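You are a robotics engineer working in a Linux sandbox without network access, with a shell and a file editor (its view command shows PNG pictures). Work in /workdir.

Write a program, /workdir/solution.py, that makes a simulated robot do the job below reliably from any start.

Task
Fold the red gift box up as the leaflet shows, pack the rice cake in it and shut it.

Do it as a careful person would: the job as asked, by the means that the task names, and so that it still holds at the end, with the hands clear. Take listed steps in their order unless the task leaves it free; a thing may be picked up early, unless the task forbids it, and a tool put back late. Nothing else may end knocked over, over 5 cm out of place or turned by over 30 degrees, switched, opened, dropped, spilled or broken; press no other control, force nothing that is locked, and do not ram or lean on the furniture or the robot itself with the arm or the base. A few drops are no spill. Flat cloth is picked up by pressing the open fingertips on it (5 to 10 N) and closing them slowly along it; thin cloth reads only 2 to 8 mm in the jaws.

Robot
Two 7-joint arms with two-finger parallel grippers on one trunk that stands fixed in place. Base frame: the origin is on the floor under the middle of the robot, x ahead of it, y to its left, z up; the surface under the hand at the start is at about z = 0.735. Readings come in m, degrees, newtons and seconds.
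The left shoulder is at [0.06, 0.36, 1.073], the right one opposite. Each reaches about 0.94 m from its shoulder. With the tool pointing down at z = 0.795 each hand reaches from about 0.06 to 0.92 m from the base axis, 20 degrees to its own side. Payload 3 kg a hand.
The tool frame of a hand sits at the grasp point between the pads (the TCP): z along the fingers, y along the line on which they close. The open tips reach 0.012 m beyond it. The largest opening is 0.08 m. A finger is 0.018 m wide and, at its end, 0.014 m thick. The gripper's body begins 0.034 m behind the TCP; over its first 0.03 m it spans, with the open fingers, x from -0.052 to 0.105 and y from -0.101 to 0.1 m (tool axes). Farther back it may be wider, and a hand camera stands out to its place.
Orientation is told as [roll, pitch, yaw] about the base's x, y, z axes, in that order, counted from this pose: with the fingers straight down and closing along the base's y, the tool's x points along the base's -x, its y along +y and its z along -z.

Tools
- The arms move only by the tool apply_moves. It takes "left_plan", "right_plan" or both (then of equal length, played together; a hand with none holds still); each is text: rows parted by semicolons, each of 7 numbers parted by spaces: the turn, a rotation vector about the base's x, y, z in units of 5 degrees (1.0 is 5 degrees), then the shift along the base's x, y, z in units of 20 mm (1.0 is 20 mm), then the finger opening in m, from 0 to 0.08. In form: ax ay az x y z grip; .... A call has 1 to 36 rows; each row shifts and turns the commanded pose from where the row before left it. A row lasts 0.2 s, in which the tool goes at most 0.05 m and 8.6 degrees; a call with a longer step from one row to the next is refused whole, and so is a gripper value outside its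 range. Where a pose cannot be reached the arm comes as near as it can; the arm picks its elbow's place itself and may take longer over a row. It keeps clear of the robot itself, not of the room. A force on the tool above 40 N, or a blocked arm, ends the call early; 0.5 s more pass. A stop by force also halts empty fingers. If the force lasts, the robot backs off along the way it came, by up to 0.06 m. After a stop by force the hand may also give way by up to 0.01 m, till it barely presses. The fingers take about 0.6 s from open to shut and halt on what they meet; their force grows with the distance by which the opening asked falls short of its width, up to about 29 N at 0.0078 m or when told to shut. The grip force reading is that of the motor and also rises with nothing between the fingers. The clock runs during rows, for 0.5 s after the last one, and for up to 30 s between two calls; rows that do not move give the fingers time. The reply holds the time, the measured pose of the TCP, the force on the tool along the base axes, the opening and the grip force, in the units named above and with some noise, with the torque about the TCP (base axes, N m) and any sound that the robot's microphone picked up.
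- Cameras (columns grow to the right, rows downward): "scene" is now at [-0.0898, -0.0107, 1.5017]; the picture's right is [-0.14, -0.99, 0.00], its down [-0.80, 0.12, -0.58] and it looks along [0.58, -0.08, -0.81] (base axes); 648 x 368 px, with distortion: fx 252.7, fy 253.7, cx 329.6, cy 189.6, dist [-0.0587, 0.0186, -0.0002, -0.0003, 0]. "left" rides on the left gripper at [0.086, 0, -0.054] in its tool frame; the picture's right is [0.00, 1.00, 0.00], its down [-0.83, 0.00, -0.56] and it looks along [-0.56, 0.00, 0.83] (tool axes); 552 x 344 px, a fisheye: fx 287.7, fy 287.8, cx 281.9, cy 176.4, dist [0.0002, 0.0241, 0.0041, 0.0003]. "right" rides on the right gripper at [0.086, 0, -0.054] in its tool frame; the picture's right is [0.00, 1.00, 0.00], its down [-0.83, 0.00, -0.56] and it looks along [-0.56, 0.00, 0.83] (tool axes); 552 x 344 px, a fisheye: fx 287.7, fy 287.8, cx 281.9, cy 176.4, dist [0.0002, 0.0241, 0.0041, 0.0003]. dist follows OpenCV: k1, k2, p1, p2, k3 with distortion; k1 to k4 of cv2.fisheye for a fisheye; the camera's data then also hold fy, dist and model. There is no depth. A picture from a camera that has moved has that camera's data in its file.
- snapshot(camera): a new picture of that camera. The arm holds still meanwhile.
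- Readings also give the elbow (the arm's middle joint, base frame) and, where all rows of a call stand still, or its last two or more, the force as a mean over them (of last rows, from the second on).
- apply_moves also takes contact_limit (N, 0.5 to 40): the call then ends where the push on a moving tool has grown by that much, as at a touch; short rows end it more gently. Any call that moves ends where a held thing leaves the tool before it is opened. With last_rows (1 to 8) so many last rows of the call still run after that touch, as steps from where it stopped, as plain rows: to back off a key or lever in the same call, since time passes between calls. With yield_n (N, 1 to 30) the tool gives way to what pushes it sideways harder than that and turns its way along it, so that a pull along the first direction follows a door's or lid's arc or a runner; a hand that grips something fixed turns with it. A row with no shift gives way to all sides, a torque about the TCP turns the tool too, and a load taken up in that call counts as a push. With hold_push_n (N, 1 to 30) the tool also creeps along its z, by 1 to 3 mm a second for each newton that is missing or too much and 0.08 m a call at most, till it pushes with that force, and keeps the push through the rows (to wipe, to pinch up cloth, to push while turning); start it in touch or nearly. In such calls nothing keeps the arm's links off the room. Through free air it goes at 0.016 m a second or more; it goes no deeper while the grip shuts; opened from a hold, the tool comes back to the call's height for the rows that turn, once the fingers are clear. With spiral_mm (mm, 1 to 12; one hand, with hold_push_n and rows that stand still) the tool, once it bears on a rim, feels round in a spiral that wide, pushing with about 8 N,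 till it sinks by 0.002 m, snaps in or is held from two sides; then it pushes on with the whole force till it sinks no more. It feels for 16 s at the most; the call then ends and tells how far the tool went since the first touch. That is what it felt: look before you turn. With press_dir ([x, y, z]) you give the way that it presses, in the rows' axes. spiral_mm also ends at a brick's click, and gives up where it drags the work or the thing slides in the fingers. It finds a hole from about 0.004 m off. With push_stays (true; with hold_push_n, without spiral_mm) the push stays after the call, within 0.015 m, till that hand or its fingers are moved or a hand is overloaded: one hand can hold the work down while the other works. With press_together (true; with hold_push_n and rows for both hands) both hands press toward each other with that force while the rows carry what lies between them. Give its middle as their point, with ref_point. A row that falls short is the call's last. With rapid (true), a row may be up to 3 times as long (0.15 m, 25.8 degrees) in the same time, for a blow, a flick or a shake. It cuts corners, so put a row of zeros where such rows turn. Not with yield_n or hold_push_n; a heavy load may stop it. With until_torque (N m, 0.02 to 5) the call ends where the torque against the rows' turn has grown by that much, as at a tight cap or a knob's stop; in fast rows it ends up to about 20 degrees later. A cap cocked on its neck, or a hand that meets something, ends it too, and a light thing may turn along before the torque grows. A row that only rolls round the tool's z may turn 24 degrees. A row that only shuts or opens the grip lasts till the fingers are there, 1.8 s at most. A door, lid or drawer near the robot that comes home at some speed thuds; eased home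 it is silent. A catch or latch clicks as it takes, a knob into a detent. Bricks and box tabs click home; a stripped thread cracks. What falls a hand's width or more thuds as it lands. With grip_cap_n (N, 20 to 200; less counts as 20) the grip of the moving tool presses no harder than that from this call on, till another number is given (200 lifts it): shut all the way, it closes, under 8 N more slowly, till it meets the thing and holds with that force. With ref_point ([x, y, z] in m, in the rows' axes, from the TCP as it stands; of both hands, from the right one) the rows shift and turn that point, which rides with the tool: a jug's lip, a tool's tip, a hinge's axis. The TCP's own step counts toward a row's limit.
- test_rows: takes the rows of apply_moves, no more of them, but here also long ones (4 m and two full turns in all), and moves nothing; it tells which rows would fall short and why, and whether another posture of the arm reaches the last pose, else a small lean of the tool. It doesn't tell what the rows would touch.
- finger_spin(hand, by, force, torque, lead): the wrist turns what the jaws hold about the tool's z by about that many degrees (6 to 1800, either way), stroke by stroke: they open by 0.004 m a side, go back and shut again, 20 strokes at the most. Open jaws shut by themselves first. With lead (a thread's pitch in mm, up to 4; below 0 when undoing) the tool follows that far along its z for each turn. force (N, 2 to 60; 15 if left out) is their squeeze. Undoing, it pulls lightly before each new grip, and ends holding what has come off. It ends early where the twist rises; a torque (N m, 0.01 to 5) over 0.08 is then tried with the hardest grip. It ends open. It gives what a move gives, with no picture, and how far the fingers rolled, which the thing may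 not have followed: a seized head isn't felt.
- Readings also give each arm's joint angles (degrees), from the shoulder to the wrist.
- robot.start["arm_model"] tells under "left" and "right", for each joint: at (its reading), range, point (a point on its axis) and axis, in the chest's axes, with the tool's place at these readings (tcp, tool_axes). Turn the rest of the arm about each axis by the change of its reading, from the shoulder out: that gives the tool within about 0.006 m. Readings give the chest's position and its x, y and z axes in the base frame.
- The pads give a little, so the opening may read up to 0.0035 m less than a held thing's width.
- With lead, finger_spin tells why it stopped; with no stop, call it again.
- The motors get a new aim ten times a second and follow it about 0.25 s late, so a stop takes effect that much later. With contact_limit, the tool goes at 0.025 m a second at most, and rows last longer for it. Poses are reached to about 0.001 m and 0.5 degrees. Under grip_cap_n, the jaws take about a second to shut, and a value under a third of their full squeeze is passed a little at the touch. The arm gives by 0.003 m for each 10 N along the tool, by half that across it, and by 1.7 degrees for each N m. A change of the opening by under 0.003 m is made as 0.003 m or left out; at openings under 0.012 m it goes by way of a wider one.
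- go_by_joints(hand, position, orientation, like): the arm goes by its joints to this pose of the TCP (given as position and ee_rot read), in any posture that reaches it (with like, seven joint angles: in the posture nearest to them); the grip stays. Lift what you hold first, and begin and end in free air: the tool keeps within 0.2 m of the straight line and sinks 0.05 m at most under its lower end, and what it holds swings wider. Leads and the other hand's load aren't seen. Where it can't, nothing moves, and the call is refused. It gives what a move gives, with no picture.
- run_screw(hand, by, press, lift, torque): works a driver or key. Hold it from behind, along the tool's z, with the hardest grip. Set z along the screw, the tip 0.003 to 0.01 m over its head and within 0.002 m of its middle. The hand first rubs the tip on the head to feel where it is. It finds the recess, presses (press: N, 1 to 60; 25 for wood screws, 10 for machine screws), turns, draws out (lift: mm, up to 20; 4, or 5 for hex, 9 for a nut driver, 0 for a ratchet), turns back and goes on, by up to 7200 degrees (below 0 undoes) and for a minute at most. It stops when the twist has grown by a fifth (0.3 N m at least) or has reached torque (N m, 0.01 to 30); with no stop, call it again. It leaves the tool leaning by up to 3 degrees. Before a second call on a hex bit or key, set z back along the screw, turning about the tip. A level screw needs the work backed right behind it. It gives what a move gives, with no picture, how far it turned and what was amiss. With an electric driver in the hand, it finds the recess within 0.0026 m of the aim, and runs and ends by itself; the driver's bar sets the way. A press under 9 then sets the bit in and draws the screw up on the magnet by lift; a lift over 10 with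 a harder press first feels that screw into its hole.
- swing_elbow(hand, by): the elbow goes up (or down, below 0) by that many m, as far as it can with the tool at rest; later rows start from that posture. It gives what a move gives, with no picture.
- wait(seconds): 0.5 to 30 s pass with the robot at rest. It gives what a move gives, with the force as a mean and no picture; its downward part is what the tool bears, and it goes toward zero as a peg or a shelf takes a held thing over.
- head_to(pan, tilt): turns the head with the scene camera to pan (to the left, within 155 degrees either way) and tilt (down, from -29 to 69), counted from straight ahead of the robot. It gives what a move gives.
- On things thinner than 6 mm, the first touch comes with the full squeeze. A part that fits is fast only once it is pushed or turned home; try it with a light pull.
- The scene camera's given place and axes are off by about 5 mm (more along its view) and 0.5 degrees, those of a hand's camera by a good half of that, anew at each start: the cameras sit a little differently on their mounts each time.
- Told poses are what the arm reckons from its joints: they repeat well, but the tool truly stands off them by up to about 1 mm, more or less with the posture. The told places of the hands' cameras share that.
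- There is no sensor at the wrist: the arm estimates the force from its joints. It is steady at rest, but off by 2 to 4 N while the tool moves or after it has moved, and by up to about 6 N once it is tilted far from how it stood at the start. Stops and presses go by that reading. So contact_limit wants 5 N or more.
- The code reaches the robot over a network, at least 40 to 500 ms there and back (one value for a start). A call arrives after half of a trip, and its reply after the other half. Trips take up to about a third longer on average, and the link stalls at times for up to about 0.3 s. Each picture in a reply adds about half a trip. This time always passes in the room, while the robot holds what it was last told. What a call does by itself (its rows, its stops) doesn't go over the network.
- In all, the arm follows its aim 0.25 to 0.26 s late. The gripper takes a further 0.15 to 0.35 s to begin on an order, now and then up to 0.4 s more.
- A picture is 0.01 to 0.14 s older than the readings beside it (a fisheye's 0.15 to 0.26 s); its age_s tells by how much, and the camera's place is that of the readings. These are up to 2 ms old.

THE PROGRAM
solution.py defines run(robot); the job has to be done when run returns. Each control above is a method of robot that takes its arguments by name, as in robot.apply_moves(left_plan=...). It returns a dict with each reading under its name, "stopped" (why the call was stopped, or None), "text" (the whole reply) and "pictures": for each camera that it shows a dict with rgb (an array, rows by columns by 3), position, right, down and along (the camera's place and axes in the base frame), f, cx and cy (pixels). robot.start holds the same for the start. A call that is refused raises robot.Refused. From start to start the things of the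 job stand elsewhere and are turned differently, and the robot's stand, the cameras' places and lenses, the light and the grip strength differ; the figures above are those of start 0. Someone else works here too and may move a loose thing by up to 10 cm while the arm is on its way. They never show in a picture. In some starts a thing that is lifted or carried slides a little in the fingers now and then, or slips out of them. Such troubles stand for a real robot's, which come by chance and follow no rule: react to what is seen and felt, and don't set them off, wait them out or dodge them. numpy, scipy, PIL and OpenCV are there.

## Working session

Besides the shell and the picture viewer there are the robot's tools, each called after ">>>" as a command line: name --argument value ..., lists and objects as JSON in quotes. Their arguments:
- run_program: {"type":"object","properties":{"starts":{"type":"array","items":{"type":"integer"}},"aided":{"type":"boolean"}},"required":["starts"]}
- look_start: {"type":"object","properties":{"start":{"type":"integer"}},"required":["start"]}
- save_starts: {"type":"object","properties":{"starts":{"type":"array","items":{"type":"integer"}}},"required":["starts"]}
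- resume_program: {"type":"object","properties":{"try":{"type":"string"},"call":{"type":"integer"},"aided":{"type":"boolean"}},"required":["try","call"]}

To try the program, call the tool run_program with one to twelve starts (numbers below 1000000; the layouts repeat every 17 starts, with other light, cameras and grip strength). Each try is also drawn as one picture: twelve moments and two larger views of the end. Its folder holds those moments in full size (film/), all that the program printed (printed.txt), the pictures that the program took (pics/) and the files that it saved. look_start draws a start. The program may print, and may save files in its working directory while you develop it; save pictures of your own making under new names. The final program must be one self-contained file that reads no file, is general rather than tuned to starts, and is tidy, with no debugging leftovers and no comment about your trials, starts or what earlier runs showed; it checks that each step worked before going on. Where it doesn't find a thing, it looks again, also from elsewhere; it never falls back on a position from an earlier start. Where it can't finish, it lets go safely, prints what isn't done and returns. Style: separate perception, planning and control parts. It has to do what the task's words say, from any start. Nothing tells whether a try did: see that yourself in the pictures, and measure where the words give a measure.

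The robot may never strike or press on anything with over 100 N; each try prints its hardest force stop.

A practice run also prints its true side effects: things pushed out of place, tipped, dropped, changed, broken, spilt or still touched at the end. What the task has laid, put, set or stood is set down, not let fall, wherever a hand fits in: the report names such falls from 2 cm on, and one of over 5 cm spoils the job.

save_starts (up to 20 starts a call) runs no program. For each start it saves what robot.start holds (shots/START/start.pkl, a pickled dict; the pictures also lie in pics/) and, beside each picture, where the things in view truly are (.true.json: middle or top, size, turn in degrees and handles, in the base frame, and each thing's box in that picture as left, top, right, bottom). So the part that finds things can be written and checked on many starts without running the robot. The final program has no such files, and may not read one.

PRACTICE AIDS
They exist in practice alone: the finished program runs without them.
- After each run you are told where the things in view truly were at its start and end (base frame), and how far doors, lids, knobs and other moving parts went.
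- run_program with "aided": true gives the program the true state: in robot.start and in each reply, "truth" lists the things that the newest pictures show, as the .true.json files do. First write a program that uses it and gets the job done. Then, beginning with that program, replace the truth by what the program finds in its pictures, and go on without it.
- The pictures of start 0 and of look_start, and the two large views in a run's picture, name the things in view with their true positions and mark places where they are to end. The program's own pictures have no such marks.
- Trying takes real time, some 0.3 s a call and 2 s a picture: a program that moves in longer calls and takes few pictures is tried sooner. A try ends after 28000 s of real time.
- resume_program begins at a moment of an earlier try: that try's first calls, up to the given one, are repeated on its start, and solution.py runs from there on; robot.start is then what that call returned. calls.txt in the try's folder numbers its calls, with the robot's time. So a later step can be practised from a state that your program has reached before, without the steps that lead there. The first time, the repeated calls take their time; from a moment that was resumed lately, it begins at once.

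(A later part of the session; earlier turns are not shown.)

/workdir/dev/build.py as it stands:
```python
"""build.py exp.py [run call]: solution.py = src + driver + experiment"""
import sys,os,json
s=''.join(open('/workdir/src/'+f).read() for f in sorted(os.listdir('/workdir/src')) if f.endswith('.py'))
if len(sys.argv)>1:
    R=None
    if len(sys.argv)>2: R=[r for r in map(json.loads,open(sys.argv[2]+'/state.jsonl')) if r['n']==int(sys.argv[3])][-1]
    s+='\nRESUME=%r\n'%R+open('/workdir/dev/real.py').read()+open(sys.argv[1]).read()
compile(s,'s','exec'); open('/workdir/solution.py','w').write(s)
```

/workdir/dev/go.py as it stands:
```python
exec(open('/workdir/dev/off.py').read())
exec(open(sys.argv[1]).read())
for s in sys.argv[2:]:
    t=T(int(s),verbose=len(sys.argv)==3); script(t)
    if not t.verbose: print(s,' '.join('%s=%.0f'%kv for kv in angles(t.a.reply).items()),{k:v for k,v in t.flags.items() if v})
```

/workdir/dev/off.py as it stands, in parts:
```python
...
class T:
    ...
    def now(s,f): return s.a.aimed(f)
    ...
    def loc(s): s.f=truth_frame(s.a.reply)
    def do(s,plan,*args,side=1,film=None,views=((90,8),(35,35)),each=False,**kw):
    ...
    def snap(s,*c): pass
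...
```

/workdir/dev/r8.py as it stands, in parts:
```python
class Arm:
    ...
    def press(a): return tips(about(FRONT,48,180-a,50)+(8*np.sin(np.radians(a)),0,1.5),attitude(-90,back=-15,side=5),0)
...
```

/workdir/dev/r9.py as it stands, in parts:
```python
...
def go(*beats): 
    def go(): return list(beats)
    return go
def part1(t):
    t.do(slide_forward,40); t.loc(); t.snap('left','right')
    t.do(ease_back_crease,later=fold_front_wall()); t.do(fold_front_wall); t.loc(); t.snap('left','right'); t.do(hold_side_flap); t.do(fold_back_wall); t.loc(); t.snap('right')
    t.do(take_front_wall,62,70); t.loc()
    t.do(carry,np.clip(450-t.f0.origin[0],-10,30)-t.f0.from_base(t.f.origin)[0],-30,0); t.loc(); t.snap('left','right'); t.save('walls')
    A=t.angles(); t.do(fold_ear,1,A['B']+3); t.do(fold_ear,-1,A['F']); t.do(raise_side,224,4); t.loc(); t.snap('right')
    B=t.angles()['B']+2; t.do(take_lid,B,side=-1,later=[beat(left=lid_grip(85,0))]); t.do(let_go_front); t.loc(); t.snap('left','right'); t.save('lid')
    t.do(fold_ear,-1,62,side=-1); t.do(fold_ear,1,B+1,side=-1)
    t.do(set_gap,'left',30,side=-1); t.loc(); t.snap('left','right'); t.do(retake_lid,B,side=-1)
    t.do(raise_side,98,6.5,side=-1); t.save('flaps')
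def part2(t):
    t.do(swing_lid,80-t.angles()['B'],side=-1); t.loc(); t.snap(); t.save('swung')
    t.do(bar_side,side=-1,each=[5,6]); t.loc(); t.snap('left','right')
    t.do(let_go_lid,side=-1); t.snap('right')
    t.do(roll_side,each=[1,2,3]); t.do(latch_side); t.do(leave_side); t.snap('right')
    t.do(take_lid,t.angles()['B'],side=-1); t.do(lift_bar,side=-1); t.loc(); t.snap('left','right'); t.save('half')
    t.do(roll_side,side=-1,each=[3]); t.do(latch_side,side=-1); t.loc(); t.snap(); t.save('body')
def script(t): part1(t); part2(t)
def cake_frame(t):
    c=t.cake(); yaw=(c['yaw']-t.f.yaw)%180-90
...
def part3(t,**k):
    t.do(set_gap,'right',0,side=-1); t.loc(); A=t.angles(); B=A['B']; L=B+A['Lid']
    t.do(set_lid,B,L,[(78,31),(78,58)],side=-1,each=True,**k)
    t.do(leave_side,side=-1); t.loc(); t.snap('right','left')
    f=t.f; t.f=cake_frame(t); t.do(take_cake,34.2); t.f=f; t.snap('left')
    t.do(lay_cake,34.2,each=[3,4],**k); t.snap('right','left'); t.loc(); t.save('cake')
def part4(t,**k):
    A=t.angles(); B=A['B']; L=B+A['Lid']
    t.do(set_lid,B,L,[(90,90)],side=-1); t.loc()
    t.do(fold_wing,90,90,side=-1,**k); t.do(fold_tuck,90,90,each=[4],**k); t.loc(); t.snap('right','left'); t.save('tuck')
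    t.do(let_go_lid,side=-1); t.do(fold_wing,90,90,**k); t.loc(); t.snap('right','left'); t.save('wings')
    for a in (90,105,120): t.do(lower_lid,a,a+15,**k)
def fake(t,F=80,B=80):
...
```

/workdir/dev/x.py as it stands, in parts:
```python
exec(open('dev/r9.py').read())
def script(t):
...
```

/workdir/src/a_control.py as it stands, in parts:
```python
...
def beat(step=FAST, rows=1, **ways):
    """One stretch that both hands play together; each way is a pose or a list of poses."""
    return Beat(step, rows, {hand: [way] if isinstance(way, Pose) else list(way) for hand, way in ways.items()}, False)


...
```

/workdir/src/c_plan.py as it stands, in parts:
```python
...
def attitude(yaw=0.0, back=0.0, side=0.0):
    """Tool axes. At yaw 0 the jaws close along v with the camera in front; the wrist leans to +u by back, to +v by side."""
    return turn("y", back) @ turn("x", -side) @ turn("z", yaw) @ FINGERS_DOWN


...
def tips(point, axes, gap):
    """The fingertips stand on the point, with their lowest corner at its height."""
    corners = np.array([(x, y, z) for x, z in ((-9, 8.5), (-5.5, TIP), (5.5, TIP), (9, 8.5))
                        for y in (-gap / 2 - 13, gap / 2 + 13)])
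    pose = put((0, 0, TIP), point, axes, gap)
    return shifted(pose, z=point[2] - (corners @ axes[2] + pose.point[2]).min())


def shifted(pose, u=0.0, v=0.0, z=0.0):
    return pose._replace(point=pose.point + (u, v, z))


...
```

View /workdir/dev/a.png

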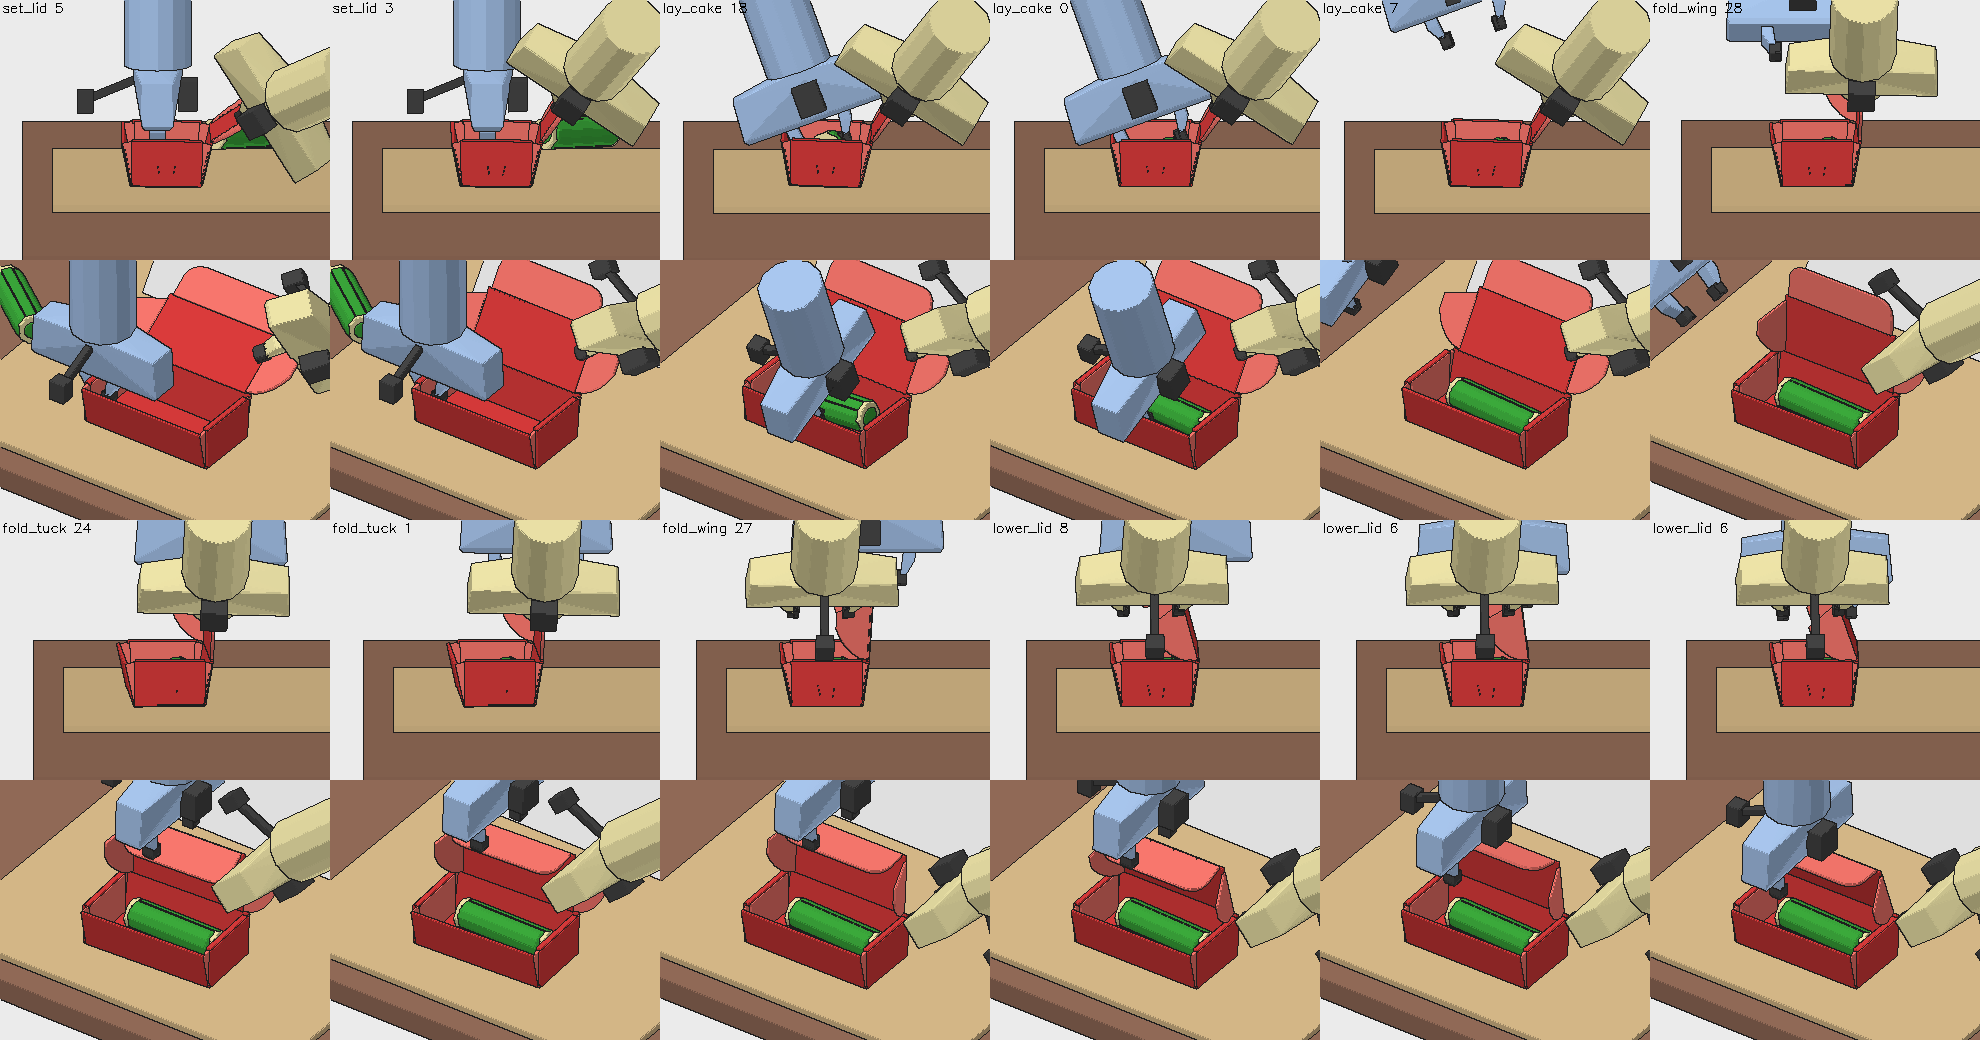

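```bash
cd /workdir && python3 - <<'E'
s=open('dev/r9.py').read()
s=s.replace("t.do(set_lid,B,L,[(90,90)],side=-1); t.loc()","t.do(press,3,side=-1); t.do(set_lid,B,L,[(92,95),(91,90)],side=-1); t.do(press,-2,side=-1); t.loc()")
s=s.replace("def script(t): part1(t); part2(t)\n","def press(now,d): return [beat(left=shifted(now['left'],z=-d))]\n")
s=s.replace("    for a in (90,105,120): t.do(lower_lid,a,a+15,**k)","    t.do(go(beat(right=tips((0,-260,200),attitude(45),60))))\n    for a in (90,102,114,126): t.do(lower_lid,a,a+12,**k); t.snap('left')")
s+="def script(t): part1(t); part2(t); part3(t); part4(t)\n"
open('dev/r9.py','w').write(s)
E
(python3 dev/go.py dev/r9.py 0 2 8 16 > /tmp/a.txt &  python3 dev/go.py dev/r9.py 1 5 12 3 > /tmp/b.txt; wait); cat /tmp/a.txt /tmp/b.txt | sed 's/HOP[lr]=1/H/g'
```

```text
0 F=78 B=81 Lid=37 T=63 lfe=75 lbe=78 lw=-14 lo=47 lt=44 li=4 rfe=89 rbe=89 rw=84 ro=89 rt=89 ri=90 {'slide_forward1': 'H', 'ease_back_crease1': 'H', 'fold_back_wall1': 'H', 'raise_side1': 'H', 'take_lid-1': 'H', 'raise_side-1': 'H', 'roll_side-1': ' TROUBLE stopped in row 3: force on the tool passed its limit (left hand)', 'latch_side-1': ' TROUBLE stopped in row 8: force on the tool passed its limit (left hand)', 'fold_wing-1': 'H', 'fold_wing1': 'H'}
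2 F=78 B=83 Lid=28 T=71 lfe=89 lbe=89 lw=77 lo=89 lt=91 li=90 rfe=89 rbe=89 rw=77 ro=89 rt=91 ri=90 {'slide_forward1': 'H H', 'hold_side_flap1': '!q2l=1 !q4l=1 !reachl=235 H', 'fold_ear1': '!arms=-1 !q4r=1 !reachr=1 H', 'raise_side1': 'H', 'take_lid-1': 'H', 'fold_ear-1': 'H', 'fold_wing-1': 'H', 'fold_wing1': 'H', 'go1': '!q4r=1 !reachr=23'}
8 F=78 B=83 Lid=29 T=71 lfe=89 lbe=89 lw=77 lo=89 lt=91 li=90 rfe=89 rbe=89 rw=77 ro=89 rt=91 ri=90 {'slide_forward1': 'H', 'ease_back_crease1': 'H', 'raise_side1': 'H', 'fold_ear-1': 'H', 'fold_wing-1': 'H', 'fold_wing1': 'H'}
16 F=78 B=83 Lid=28 T=71 lfe=89 lbe=89 lw=77 lo=89 lt=91 li=90 rfe=89 rbe=89 rw=77 ro=89 rt=91 ri=90 {'slide_forward1': 'H H', 'take_lid-1': 'H', 'raise_side-1': 'H', 'fold_wing-1': 'H', 'fold_wing1': 'H', 'go1': '!q3r=1', 'lower_lid1': '!q3r=1'}
1 F=78 B=83 Lid=28 T=71 lfe=89 lbe=89 lw=77 lo=89 lt=91 li=90 rfe=89 rbe=89 rw=77 ro=89 rt=91 ri=90 {'slide_forward1': 'H', 'hold_side_flap1': '!q4l=1 !reachl=2 H', 'take_lid-1': 'H', 'raise_side-1': 'H', 'fold_wing-1': 'H', 'fold_wing1': 'H'}
5 F=78 B=83 Lid=29 T=71 lfe=89 lbe=89 lw=77 lo=89 lt=91 li=90 rfe=89 rbe=89 rw=77 ro=89 rt=91 ri=90 {'slide_forward1': 'H', 'ease_back_crease1': 'H', 'hold_side_flap1': 'H', 'fold_ear1': 'H', 'raise_side1': 'H', 'fold_ear-1': 'H', 'fold_wing-1': 'H', 'fold_wing1': 'H', 'go1': '!q1r=1', 'lower_lid1': '!q1r=1'}
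12 F=78 B=83 Lid=28 T=71 lfe=89 lbe=89 lw=77 lo=89 lt=91 li=90 rfe=89 rbe=89 rw=77 ro=89 rt=91 ri=90 {'slide_forward1': 'H', 'ease_back_crease1': 'H', 'fold_ear1': 'H', 'raise_side1': 'H', 'raise_side-1': 'H', 'fold_wing-1': 'H', 'fold_wing1': 'H', 'go1': '!q1r=1', 'lower_lid1': '!q1r=1'}
3 F=78 B=83 Lid=28 T=71 lfe=89 lbe=89 lw=77 lo=89 lt=91 li=90 rfe=89 rbe=89 rw=77 ro=89 rt=91 ri=90 {'slide_forward1': 'H', 'ease_back_crease1': 'H', 'fold_back_wall1': 'H', 'raise_side-1': 'H', 'fold_wing-1': 'H', 'fold_wing1': 'H'}
```

```bash
cd /workdir && sed -i "s/t.do(swing_lid,80-t.angles()\['B'\],side=-1)/t.do(swing_lid,(84 if abs(t.f0.origin[0]-437)<2 else 80)-t.B,side=-1)/; s/B=t.angles()\['B'\]+2;/t.B=B=t.angles()['B']+3;/; s/t.do(take_lid,t.angles()\['B'\],side=-1); t.do(lift_bar/t.do(take_lid,79,side=-1); t.do(lift_bar/" dev/r9.py && sed -i "s/tips((0,-260,200),attitude(45),60)/drawn_back(t.now(t.f)['right'],40)/" dev/r9.py && python3 dev/go.py dev/r9.py 12 | tail -32 | cut -c1-170 && python3 dev/build.py dev/r9.py
```

```text
roll_side.0 t=132 d[ 2. -0.] y0.4 t0 |  | 
roll_side.1 t=134 d[ 3. -0.] y0.8 t0 | rfe=87 rbe=86 ro=81 rt=13 ri=6 | Rshank+/ri=3 Rtip+/ri=1
roll_side.2 t=137 d[4. 0.] y1.1 t0 | rfe=90 rbe=90 ro=90 rt=78 ri=17 | 
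roll_side.3 t=139 d[4. 0.] y1.1 t0 | ro=88 rt=89 ri=53 | rbe/rt=12
latch_side t=141 d[ 5. -0.] y1.0 t0 | ri=91 | Rbody/rt=6 Rtip-/ro=6 rbe/rt=31
leave_side t=143 d[ 5. -0.] y1.0 t0 |  | rbe/rt=14
take_lid t=148 d[5. 1.] y1.1 t0 | B=81 lt=89 rw=-3 | Lid/Rtip+=21 Lid/Rtip-=24 Rbody/rw=21 Rtip+/rw=36 Rtip-/rw=2
lift_bar t=150 d[1. 4.] y0.8 t0 | F=80 Lid=-2 lfe=74 lbe=75 lo=42 lt=43 li=4 rw=-0 | Lid/Rtip+=28 Lid/Rtip-=29 Rbody/rw=11 Rtip+/rw=21 rfe/rt=6
roll_side.0 t=157 d[-1.  2.] y-0.8 t0 | F=78 B=79 Lid=0 lfe=87 lbe=87 lo=84 lt=84 li=16 | Ltip-/li=3 Rtip+/rw=5
roll_side.3 t=159 d[-2.  2.] y-0.9 t0 | lo=88 li=57 | Ltip+/lo=1
latch_side t=162 d[-2.  1.] y-0.8 t1 | lo=90 lt=90 li=91 | Lbody/lt=9 Ltip+/lo=10 lbe/lt=24 lfe/lt=30
set_gap t=163 d[-0. -0.] y0.2 t1 |  | Lbody/lt=2 Ltip+/lo=35 Ltip-/li=29 lbe/lt=13
set_lid.0 t=165 d[-1. -0.] y-0.3 t1 | Lid=-47 | !q7r=1
set_lid.1 t=166 d[-1. -0.] y-0.3 t1 | Lid=-20 | 
leave_side t=168 d[-2.  1.] y-0.4 t1 |  | lfe/lt=14
take_cake t=178 d[363. -26.] y84.4 t2 | Lid=-19 | Ltip+/core=10 Ltip-/core=10
lay_cake.0 t=182 d[-1.  2.] y-0.7 t1 |  | F/Lbody=5
lay_cake.3 t=184 d[-1.  2.] y-0.3 t0 |  | F/Lshank-=4 Ltip-/core=4 cake/floor=28
lay_cake.4 t=186 d[-1.  2.] y-0.4 t2 | Lid=-19 | cake/floor=3
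press t=187 d[-0.  0.] y-0.0 t2 |  | cake/floor=1
set_lid t=189 d[-7. -0.] y0.2 t0 | B=79 Lid=10 | Lid/Rtip+=32 cake/floor=1
press t=190 d[-7. -0.] y0.2 t0 |  | cake/floor=1
fold_wing t=200 d[-1. -1.] y0.7 t0 | lw=71 | HOPl=1 Ltip+/lw=5
fold_tuck.0 t=206 d[-5. -3.] y3.2 t0 | T=122 rw=1 | Ltip-/T=7
fold_tuck.4 t=207 d[-5. -3.] y3.2 t0 | T=95 | cake/floor=1
let_go_lid t=209 d[0. 0.] y-0.0 t0 | rw=-3 | cake/floor=1
fold_wing t=219 d[-0.  3.] y-1.0 t0 | rw=72 | HOPr=1
go t=220 d[ 0. -0.] y-0.0 t0 |  | cake/floor=1
lower_lid t=223 d[-0.  0.] y0.0 t0 | Lid=25 T=88 lw=72 | cake/floor=1 lt/lw=8
lower_lid t=224 d[-0. -0.] y0.0 t0 | Lid=12 T=66 | Lbody/T=2 Lid/Ltip+=1
lower_lid t=226 d[-0. -0.] y0.0 t0 | Lid=23 T=68 | cake/floor=1
lower_lid t=228 d[-1. -0.] y0.1 t0 | Lid=28 T=71 lw=77 rw=77 | Lid/Ltip+=22 cake/floor=1 lfe/lt=28 lt/lw=18 rfe/rt=27 rt/rw=16
```

>>> run_program --starts '[8,12,16,5]' --aided true

```text
start 8: the program ran to its end; ended at 135 s after 51 calls; force stops 1, the hardest at 40 N; side effects: gift box lid is still touched; gift box right dust is still touched; gift box front is still touched; gift box left inner is still touched; picture: runs/032_start8/film.png
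truly, at the start (base frame, m): red gift box middle [0.432, -0.186, 0.745], turned -93.0 degrees; rice cake middle [0.484, 0.213, 0.756], turned 18.0 degrees; red gift box inside top [0.436, -0.186, 0.747], turned -93.0 degrees; red gift box right wall top middle [0.423, -0.346, 0.745], turned to -0.0 degrees (shut 90.0, open 0.0); red gift box right outer wall middle [0.424, -0.313, 0.745], turned to 0.0 degrees (shut 90.0, open 0.0); red gift box right inner wall middle [0.421, -0.378, 0.745], turned to -0.0 degrees (shut 90.0, open 0.0); red gift box right back ear middle [0.5, -0.305, 0.745], turned to 0.0 degrees (shut 90.0, open 0.0); red gift box right front ear middle [0.351, -0.296, 0.745], turned to -0.0 degrees (shut 90.0, open 0.0); red gift box right lid wing middle [0.575, -0.303, 0.745], turned to 0.0 degrees (shut 90.0, open 0.0); red gift box back wall middle [0.508, -0.19, 0.745], turned to -0.0 degrees (shut 90.0, open 0.0); red gift box front wall middle [0.357, -0.181, 0.745], turned to 0.0 degrees (shut 90.0, open 0.0); red gift box lid middle [0.582, -0.195, 0.745], turned to -0.0 degrees (shut 90.0, open 0.0); red gift box left lid wing middle [0.588, -0.087, 0.745], turned to 0.0 degrees (shut 90.0, open 0.0); gift box work board middle [0.617, -0.197, 0.739], turned -93.0 degrees; red gift box left inner wall middle [0.444, 0.007, 0.745], turned to -0.0 degrees (shut 90.0, open 0.0); red gift box left back ear middle [0.513, -0.075, 0.745], turned to 0.0 degrees (shut 90.0, open 0.0)
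truly, at the end (base frame, m): red gift box middle [0.445, -0.212, 0.745], turned -100.0 degrees; rice cake middle [0.484, 0.213, 0.756], turned 18.0 degrees; red gift box inside top [0.449, -0.213, 0.747], turned -100.0 degrees; red gift box right lid wing middle [0.493, -0.331, 0.847], turned to -2.6 degrees (shut 90.0, open 0.0); red gift box left front ear middle [0.433, -0.114, 0.775], turned to 89.8 degrees (shut 90.0, open 0.0); red gift box left outer wall middle [0.462, -0.116, 0.775], turned to 90.4 degrees (shut 90.0, open 0.0); red gift box lid middle [0.511, -0.224, 0.847], turned to 4.7 degrees (shut 90.0, open 0.0); red gift box left wall top middle [0.462, -0.119, 0.806], turned to 68.9 degrees (shut 90.0, open 0.0); red gift box front wall middle [0.397, -0.204, 0.775], turned to 85.4 degrees (shut 90.0, open 0.0); red gift box left inner wall middle [0.456, -0.15, 0.809], turned to 16.8 degrees (shut 90.0, open 0.0); red gift box right back ear middle [0.461, -0.319, 0.777], turned to 70.1 degrees (shut 90.0, open 0.0); red gift box tuck flap middle [0.521, -0.226, 0.917], turned to 1.3 degrees (shut 90.0, open 0.0); red gift box left back ear middle [0.495, -0.125, 0.777], turned to 89.9 degrees (shut 90.0, open 0.0); red gift box back wall middle [0.497, -0.222, 0.774], turned to 76.3 degrees (shut 90.0, open 0.0); red gift box right outer wall middle [0.423, -0.336, 0.758], turned to 24.3 degrees (shut 90.0, open 0.0); red gift box right front ear middle [0.397, -0.307, 0.775], turned to 70.9 degrees (shut 90.0, open 0.0)
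truly, parts that move: red gift box right wall top turns from 90 (shut) to 0 (open) degrees: -0 at the start, -0 to 1.4 on the way, 1.2 at the end; red gift box right outer wall turns from 90 (shut) to 0 (open) degrees: 0 at the start, 0 to 45.2 on the way, 24.3 at the end; red gift box right inner wall turns from 90 (shut) to 0 (open) degrees: -0 at the start, -0 to 1.4 on the way, 1.3 at the end; red gift box right back ear turns from 90 (shut) to 0 (open) degrees: 0 at the start, -0.1 to 70.1 on the way, 70.1 at the end; red gift box right front ear turns from 90 (shut) to 0 (open) degrees: -0 at the start, -0 to 71.5 on the way, 70.9 at the end; red gift box right lid wing turns from 90 (shut) to 0 (open) degrees: 0 at the start, -8.7 to 0 on the way, -2.6 at the end; red gift box back wall turns from 90 (shut) to 0 (open) degrees: -0 at the start, -0 to 97.6 on the way, 76.3 at the end; red gift box front wall turns from 90 (shut) to 0 (open) degrees: 0 at the start, -0.8 to 90.3 on the way, 85.4 at the end

start 12: the program ran to its end; ended at 149 s after 65 calls; force stops 1, the hardest at 40 N; side effects: gift box front is still touched; gift box right dust is still touched; gift box left inner is still touched; picture: runs/032_start12/film.png
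truly, at the start (base frame, m): red gift box middle [0.437, -0.17, 0.745], turned -88.0 degrees; rice cake middle [0.479, 0.181, 0.756], turned -2.0 degrees; red gift box inside top [0.441, -0.17, 0.747], turned -88.0 degrees; red gift box right back ear middle [0.515, -0.282, 0.745], turned to 0.0 degrees (shut 90.0, open 0.0); red gift box right inner wall middle [0.443, -0.363, 0.745], turned to -0.0 degrees (shut 90.0, open 0.0); red gift box right wall top middle [0.442, -0.331, 0.745], turned to -0.0 degrees (shut 90.0, open 0.0); red gift box right outer wall middle [0.441, -0.298, 0.745], turned to 0.0 degrees (shut 90.0, open 0.0); red gift box right lid wing middle [0.59, -0.273, 0.745], turned to 0.0 degrees (shut 90.0, open 0.0); red gift box right front ear middle [0.366, -0.287, 0.745], turned to -0.0 degrees (shut 90.0, open 0.0); red gift box back wall middle [0.513, -0.167, 0.745], turned to -0.0 degrees (shut 90.0, open 0.0); red gift box lid middle [0.587, -0.165, 0.745], turned to -0.0 degrees (shut 90.0, open 0.0); gift box work board middle [0.622, -0.164, 0.739], turned -88.0 degrees; red gift box front wall middle [0.361, -0.173, 0.745], turned to 0.0 degrees (shut 90.0, open 0.0); red gift box tuck flap middle [0.658, -0.163, 0.745], turned to -0.0 degrees (shut 90.0, open 0.0); red gift box left lid wing middle [0.583, -0.057, 0.745], turned to 0.0 degrees (shut 90.0, open 0.0); gift box leaflet middle [0.8, -0.158, 0.877], turned -88.0 degrees
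truly, at the end (base frame, m): red gift box middle [0.438, -0.183, 0.745], turned -95.0 degrees; rice cake middle [0.479, 0.181, 0.756], turned -2.0 degrees; red gift box inside top [0.442, -0.183, 0.747], turned -95.0 degrees; red gift box right lid wing middle [0.492, -0.296, 0.848], turned to -0.7 degrees (shut 90.0, open 0.0); red gift box left front ear middle [0.419, -0.086, 0.774], turned to 89.4 degrees (shut 90.0, open 0.0); red gift box left outer wall middle [0.446, -0.085, 0.775], turned to 89.9 degrees (shut 90.0, open 0.0); red gift box left wall top middle [0.445, -0.088, 0.805], turned to 82.7 degrees (shut 90.0, open 0.0); red gift box left inner wall middle [0.443, -0.12, 0.805], turned to 8.0 degrees (shut 90.0, open 0.0); red gift box front wall middle [0.391, -0.179, 0.775], turned to 88.9 degrees (shut 90.0, open 0.0); red gift box lid middle [0.501, -0.188, 0.848], turned to -0.2 degrees (shut 90.0, open 0.0); red gift box right wall top middle [0.43, -0.278, 0.805], turned to 76.1 degrees (shut 90.0, open 0.0); red gift box tuck flap middle [0.511, -0.189, 0.918], turned to 1.3 degrees (shut 90.0, open 0.0); red gift box right inner wall middle [0.431, -0.274, 0.777], turned to 103.0 degrees (shut 90.0, open 0.0); red gift box right outer wall middle [0.43, -0.281, 0.775], turned to 89.7 degrees (shut 90.0, open 0.0); red gift box back wall middle [0.489, -0.187, 0.775], turned to 81.0 degrees (shut 90.0, open 0.0); red gift box left lid wing middle [0.509, -0.08, 0.848], turned to 0.0 degrees (shut 90.0, open 0.0)
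truly, parts that move: red gift box right back ear turns from 90 (shut) to 0 (open) degrees: 0 at the start, -0.2 to 90 on the way, 89.3 at the end; red gift box right inner wall turns from 90 (shut) to 0 (open) degrees: -0 at the start, -0 to 104 on the way, 103 at the end; red gift box right wall top turns from 90 (shut) to 0 (open) degrees: -0 at the start, -0 to 80 on the way, 76.1 at the end; red gift box right outer wall turns from 90 (shut) to 0 (open) degrees: 0 at the start, 0 to 90.4 on the way, 89.7 at the end; red gift box right lid wing turns from 90 (shut) to 0 (open) degrees: 0 at the start, -11.1 to 0 on the way, -0.7 at the end; red gift box right front ear turns from 90 (shut) to 0 (open) degrees: -0 at the start, -0 to 90 on the way, 89.4 at the end; red gift box back wall turns from 90 (shut) to 0 (open) degrees: -0 at the start, -0 to 98 on the way, 81 at the end; red gift box lid turns from 90 (shut) to 0 (open) degrees: -0 at the start, -3.2 to 7.7 on the way, -0.2 at the end

start 16: the program crashed; ended at 2 s after 2 calls; force stops 0; side effects: none; picture: runs/032_start16/film.png
truly, at the start (base frame, m): red gift box middle [0.476, -0.072, 0.745], turned -87.0 degrees; rice cake middle [0.621, 0.244, 0.761], turned -33.0 degrees; red gift box inside top [0.48, -0.071, 0.747], turned -87.0 degrees; red gift box right wall top middle [0.484, -0.232, 0.745], turned to -0.0 degrees (shut 90.0, open 0.0); red gift box right inner wall middle [0.485, -0.264, 0.745], turned to -0.0 degrees (shut 90.0, open 0.0); red gift box right outer wall middle [0.482, -0.199, 0.745], turned to -0.0 degrees (shut 90.0, open 0.0); red gift box right front ear middle [0.407, -0.19, 0.745], turned to -0.0 degrees (shut 90.0, open 0.0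); red gift box right back ear middle [0.556, -0.183, 0.745], turned to 0.0 degrees (shut 90.0, open 0.0); red gift box left inner wall middle [0.467, 0.121, 0.745], turned to -0.0 degrees (shut 90.0, open 0.0); red gift box right lid wing middle [0.631, -0.173, 0.745], turned to 0.0 degrees (shut 90.0, open 0.0); red gift box front wall middle [0.4, -0.075, 0.745], turned to 0.0 degrees (shut 90.0, open 0.0); red gift box back wall middle [0.552, -0.068, 0.745], turned to -0.0 degrees (shut 90.0, open 0.0); red gift box left wall top middle [0.469, 0.089, 0.745], turned to -0.0 degrees (shut 90.0, open 0.0); red gift box left back ear middle [0.545, 0.047, 0.745], turned to 0.0 degrees (shut 90.0, open 0.0); red gift box left outer wall middle [0.47, 0.056, 0.745], turned to -0.0 degrees (shut 90.0, open 0.0); red gift box lid middle [0.626, -0.064, 0.745], turned to -0.0 degrees (shut 90.0, open 0.0)
truly, at the end (base frame, m): red gift box middle [0.476, -0.072, 0.745], turned -87.0 degrees; rice cake middle [0.621, 0.244, 0.761], turned -33.0 degrees; red gift box inside top [0.48, -0.071, 0.747], turned -87.0 degrees; red gift box right wall top middle [0.484, -0.232, 0.745], turned to -0.0 degrees (shut 90.0, open 0.0); red gift box right inner wall middle [0.485, -0.264, 0.745], turned to -0.0 degrees (shut 90.0, open 0.0); red gift box right outer wall middle [0.482, -0.199, 0.745], turned to -0.0 degrees (shut 90.0, open 0.0); red gift box right front ear middle [0.407, -0.19, 0.745], turned to -0.0 degrees (shut 90.0, open 0.0); red gift box right back ear middle [0.556, -0.183, 0.745], turned to 0.0 degrees (shut 90.0, open 0.0); red gift box left inner wall middle [0.467, 0.121, 0.745], turned to -0.0 degrees (shut 90.0, open 0.0); red gift box right lid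 wing middle [0.631, -0.173, 0.745], turned to 0.0 degrees (shut 90.0, open 0.0); red gift box front wall middle [0.4, -0.075, 0.745], turned to 0.0 degrees (shut 90.0, open 0.0); red gift box back wall middle [0.552, -0.068, 0.745], turned to -0.0 degrees (shut 90.0, open 0.0); red gift box left wall top middle [0.469, 0.089, 0.745], turned to -0.0 degrees (shut 90.0, open 0.0); red gift box left back ear middle [0.545, 0.047, 0.745], turned to 0.0 degrees (shut 90.0, open 0.0); red gift box left outer wall middle [0.47, 0.056, 0.745], turned to -0.0 degrees (shut 90.0, open 0.0); red gift box lid middle [0.626, -0.064, 0.745], turned to -0.0 degrees (shut 90.0, open 0.0)
truly, parts that move: red gift box right wall top turns from 90 (shut) to 0 (open) degrees: -0 at the start, -0 to -0 on the way, -0 at the end; red gift box right inner wall turns from 90 (shut) to 0 (open) degrees: -0 at the start, -0 to -0 on the way, -0 at the end; red gift box right outer wall turns from 90 (shut) to 0 (open) degrees: -0 at the start, -0 to -0 on the way, -0 at the end; red gift box right front ear turns from 90 (shut) to 0 (open) degrees: -0 at the start, -0 to -0 on the way, -0 at the end; red gift box right back ear turns from 90 (shut) to 0 (open) degrees: 0 at the start, 0 to 0 on the way, 0 at the end; red gift box left inner wall turns from 90 (shut) to 0 (open) degrees: -0 at the start, -0 to -0 on the way, -0 at the end; red gift box right lid wing turns from 90 (shut) to 0 (open) degrees: 0 at the start, 0 to 0 on the way, 0 at the end; red gift box front wall turns from 90 (shut) to 0 (open) degrees: 0 at the start, 0 to 0 on the way, 0 at the end
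Traceback (most recent call last):
  File "solution.py", line 620, in run
    try: script(T(robot))
         ~~~~~~^^^^^^^^^^
  File "solution.py", line 666, in script
    def script(t): part1(t); part2(t); part3(t); part4(t)
                   ~~~~~^^^
  File "solution.py", line 628, in part1
    t.do(slide_forward,40); t.loc(); t.snap('left','right')
    ~~~~^^^^^^^^^^^^^^^^^^
  File "solution.py", line 614, in do
    try: s.a.play(f,beats[i:j],**{**kw,'later':beats[j:]+list(kw.get('later',[]))})
         ~~~~~~~~^^^^^^^^^^^^^^^^^^^^^^^^^^^^^^^^^^^^^^^^^^^^^^^^^^^^^^^^^^^^^^^^^^
  File "solution.py", line 213, in play
    beats = self.settle_posture(frame, name, beats, list(later))
  File "solution.py", line 243, in settle_posture
    self.reply = self.robot.go_by_joints(hand=hand, position=list(gate.point / 1000), orientation=list(angles),
                 ~~~~~~~~~~~~~~~~~~~~~~~^^^^^^^^^^^^^^^^^^^^^^^^^^^^^^^^^^^^^^^^^^^^^^^^^^^^^^^^^^^^^^^^^^^^^^^
  File "solution.py", line 580, in call
    r=getattr(s.robot,name)(**k); s.n+=1; s.see(r); s.last=r; s.notes+=['HOP']*(name=='go_by_joints')
Refused: it found no way there; nothing moved

start 5: the program ran to its end; ended at 235 s after 115 calls; force stops 0; side effects: gift box lid is still touched; gift box flap is still touched; picture: runs/032_start5/film.png
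truly, at the start (base frame, m): red gift box middle [0.464, -0.135, 0.745], turned -88.0 degrees; rice cake middle [0.605, 0.141, 0.765], turned 11.0 degrees; red gift box inside top [0.468, -0.135, 0.747], turned -88.0 degrees; red gift box left inner wall middle [0.457, 0.058, 0.745], turned to -0.0 degrees (shut 90.0, open 0.0); red gift box right inner wall middle [0.472, -0.328, 0.745], turned to -0.0 degrees (shut 90.0, open 0.0); red gift box right wall top middle [0.471, -0.296, 0.745], turned to -0.0 degrees (shut 90.0, open 0.0); red gift box right outer wall middle [0.469, -0.263, 0.745], turned to 0.0 degrees (shut 90.0, open 0.0); red gift box left wall top middle [0.458, 0.026, 0.745], turned to -0.0 degrees (shut 90.0, open 0.0); red gift box right front ear middle [0.394, -0.253, 0.745], turned to -0.0 degrees (shut 90.0, open 0.0); red gift box left back ear middle [0.534, -0.017, 0.745], turned to 0.0 degrees (shut 90.0, open 0.0); red gift box right back ear middle [0.543, -0.247, 0.745], turned to 0.0 degrees (shut 90.0, open 0.0); red gift box left lid wing middle [0.61, -0.021, 0.745], turned to 0.0 degrees (shut 90.0, open 0.0); red gift box left outer wall middle [0.459, -0.007, 0.745], turned to 0.0 degrees (shut 90.0, open 0.0); red gift box right lid wing middle [0.618, -0.237, 0.745], turned to 0.0 degrees (shut 90.0, open 0.0); red gift box front wall middle [0.389, -0.138, 0.745], turned to 0.0 degrees (shut 90.0, open 0.0); red gift box left front ear middle [0.385, -0.023, 0.745], turned to -0.0 degrees (shut 90.0, open 0.0)
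truly, at the end (base frame, m): red gift box middle [0.337, -0.111, 0.746], turned -105.0 degrees; rice cake middle [0.356, -0.118, 0.768], turned 74.0 degrees; red gift box inside top [0.34, -0.112, 0.748], turned -105.0 degrees; red gift box tuck flap middle [0.371, -0.12, 0.89], turned to 90.0 degrees (shut 90.0, open 0.0); red gift box lid middle [0.398, -0.127, 0.846], turned to 19.9 degrees (shut 90.0, open 0.0); red gift box left lid wing middle [0.404, -0.031, 0.845], turned to 67.9 degrees (shut 90.0, open 0.0); red gift box left wall top middle [0.363, -0.019, 0.806], turned to 80.0 degrees (shut 90.0, open 0.0); red gift box back wall middle [0.39, -0.125, 0.774], turned to 73.2 degrees (shut 90.0, open 0.0); red gift box left back ear middle [0.397, -0.028, 0.778], turned to 89.3 degrees (shut 90.0, open 0.0); red gift box left inner wall middle [0.361, -0.023, 0.778], turned to 99.2 degrees (shut 90.0, open 0.0); red gift box left outer wall middle [0.363, -0.016, 0.776], turned to 89.6 degrees (shut 90.0, open 0.0); red gift box front wall middle [0.292, -0.098, 0.776], turned to 89.4 degrees (shut 90.0, open 0.0); red gift box right wall top middle [0.312, -0.203, 0.806], turned to 83.5 degrees (shut 90.0, open 0.0); red gift box right lid wing middle [0.371, -0.232, 0.846], turned to -6.6 degrees (shut 90.0, open 0.0); red gift box right inner wall middle [0.313, -0.199, 0.777], turned to 95.7 degrees (shut 90.0, open 0.0); red gift box right back ear middle [0.346, -0.212, 0.778], turned to 89.2 degrees (shut 90.0, open 0.0)
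truly, parts that move: red gift box left inner wall turns from 90 (shut) to 0 (open) degrees: -0 at the start, -0 to 100.1 on the way, 99.2 at the end; red gift box right inner wall turns from 90 (shut) to 0 (open) degrees: -0 at the start, -0 to 96.6 on the way, 95.7 at the end; red gift box right wall top turns from 90 (shut) to 0 (open) degrees: -0 at the start, -0 to 91.9 on the way, 83.5 at the end; red gift box right outer wall turns from 90 (shut) to 0 (open) degrees: 0 at the start, 0 to 90.4 on the way, 89.5 at the end; red gift box left wall top turns from 90 (shut) to 0 (open) degrees: -0 at the start, -0.3 to 91.4 on the way, 80 at the end; red gift box right front ear turns from 90 (shut) to 0 (open) degrees: -0 at the start, -0 to 89.8 on the way, 89.4 at the end; red gift box left back ear turns from 90 (shut) to 0 (open) degrees: 0 at the start, 0 to 90.8 on the way, 89.3 at the end; red gift box right back ear turns from 90 (shut) to 0 (open) degrees: 0 at the start, -0.1 to 89.9 on the way, 89.2 at the end
```

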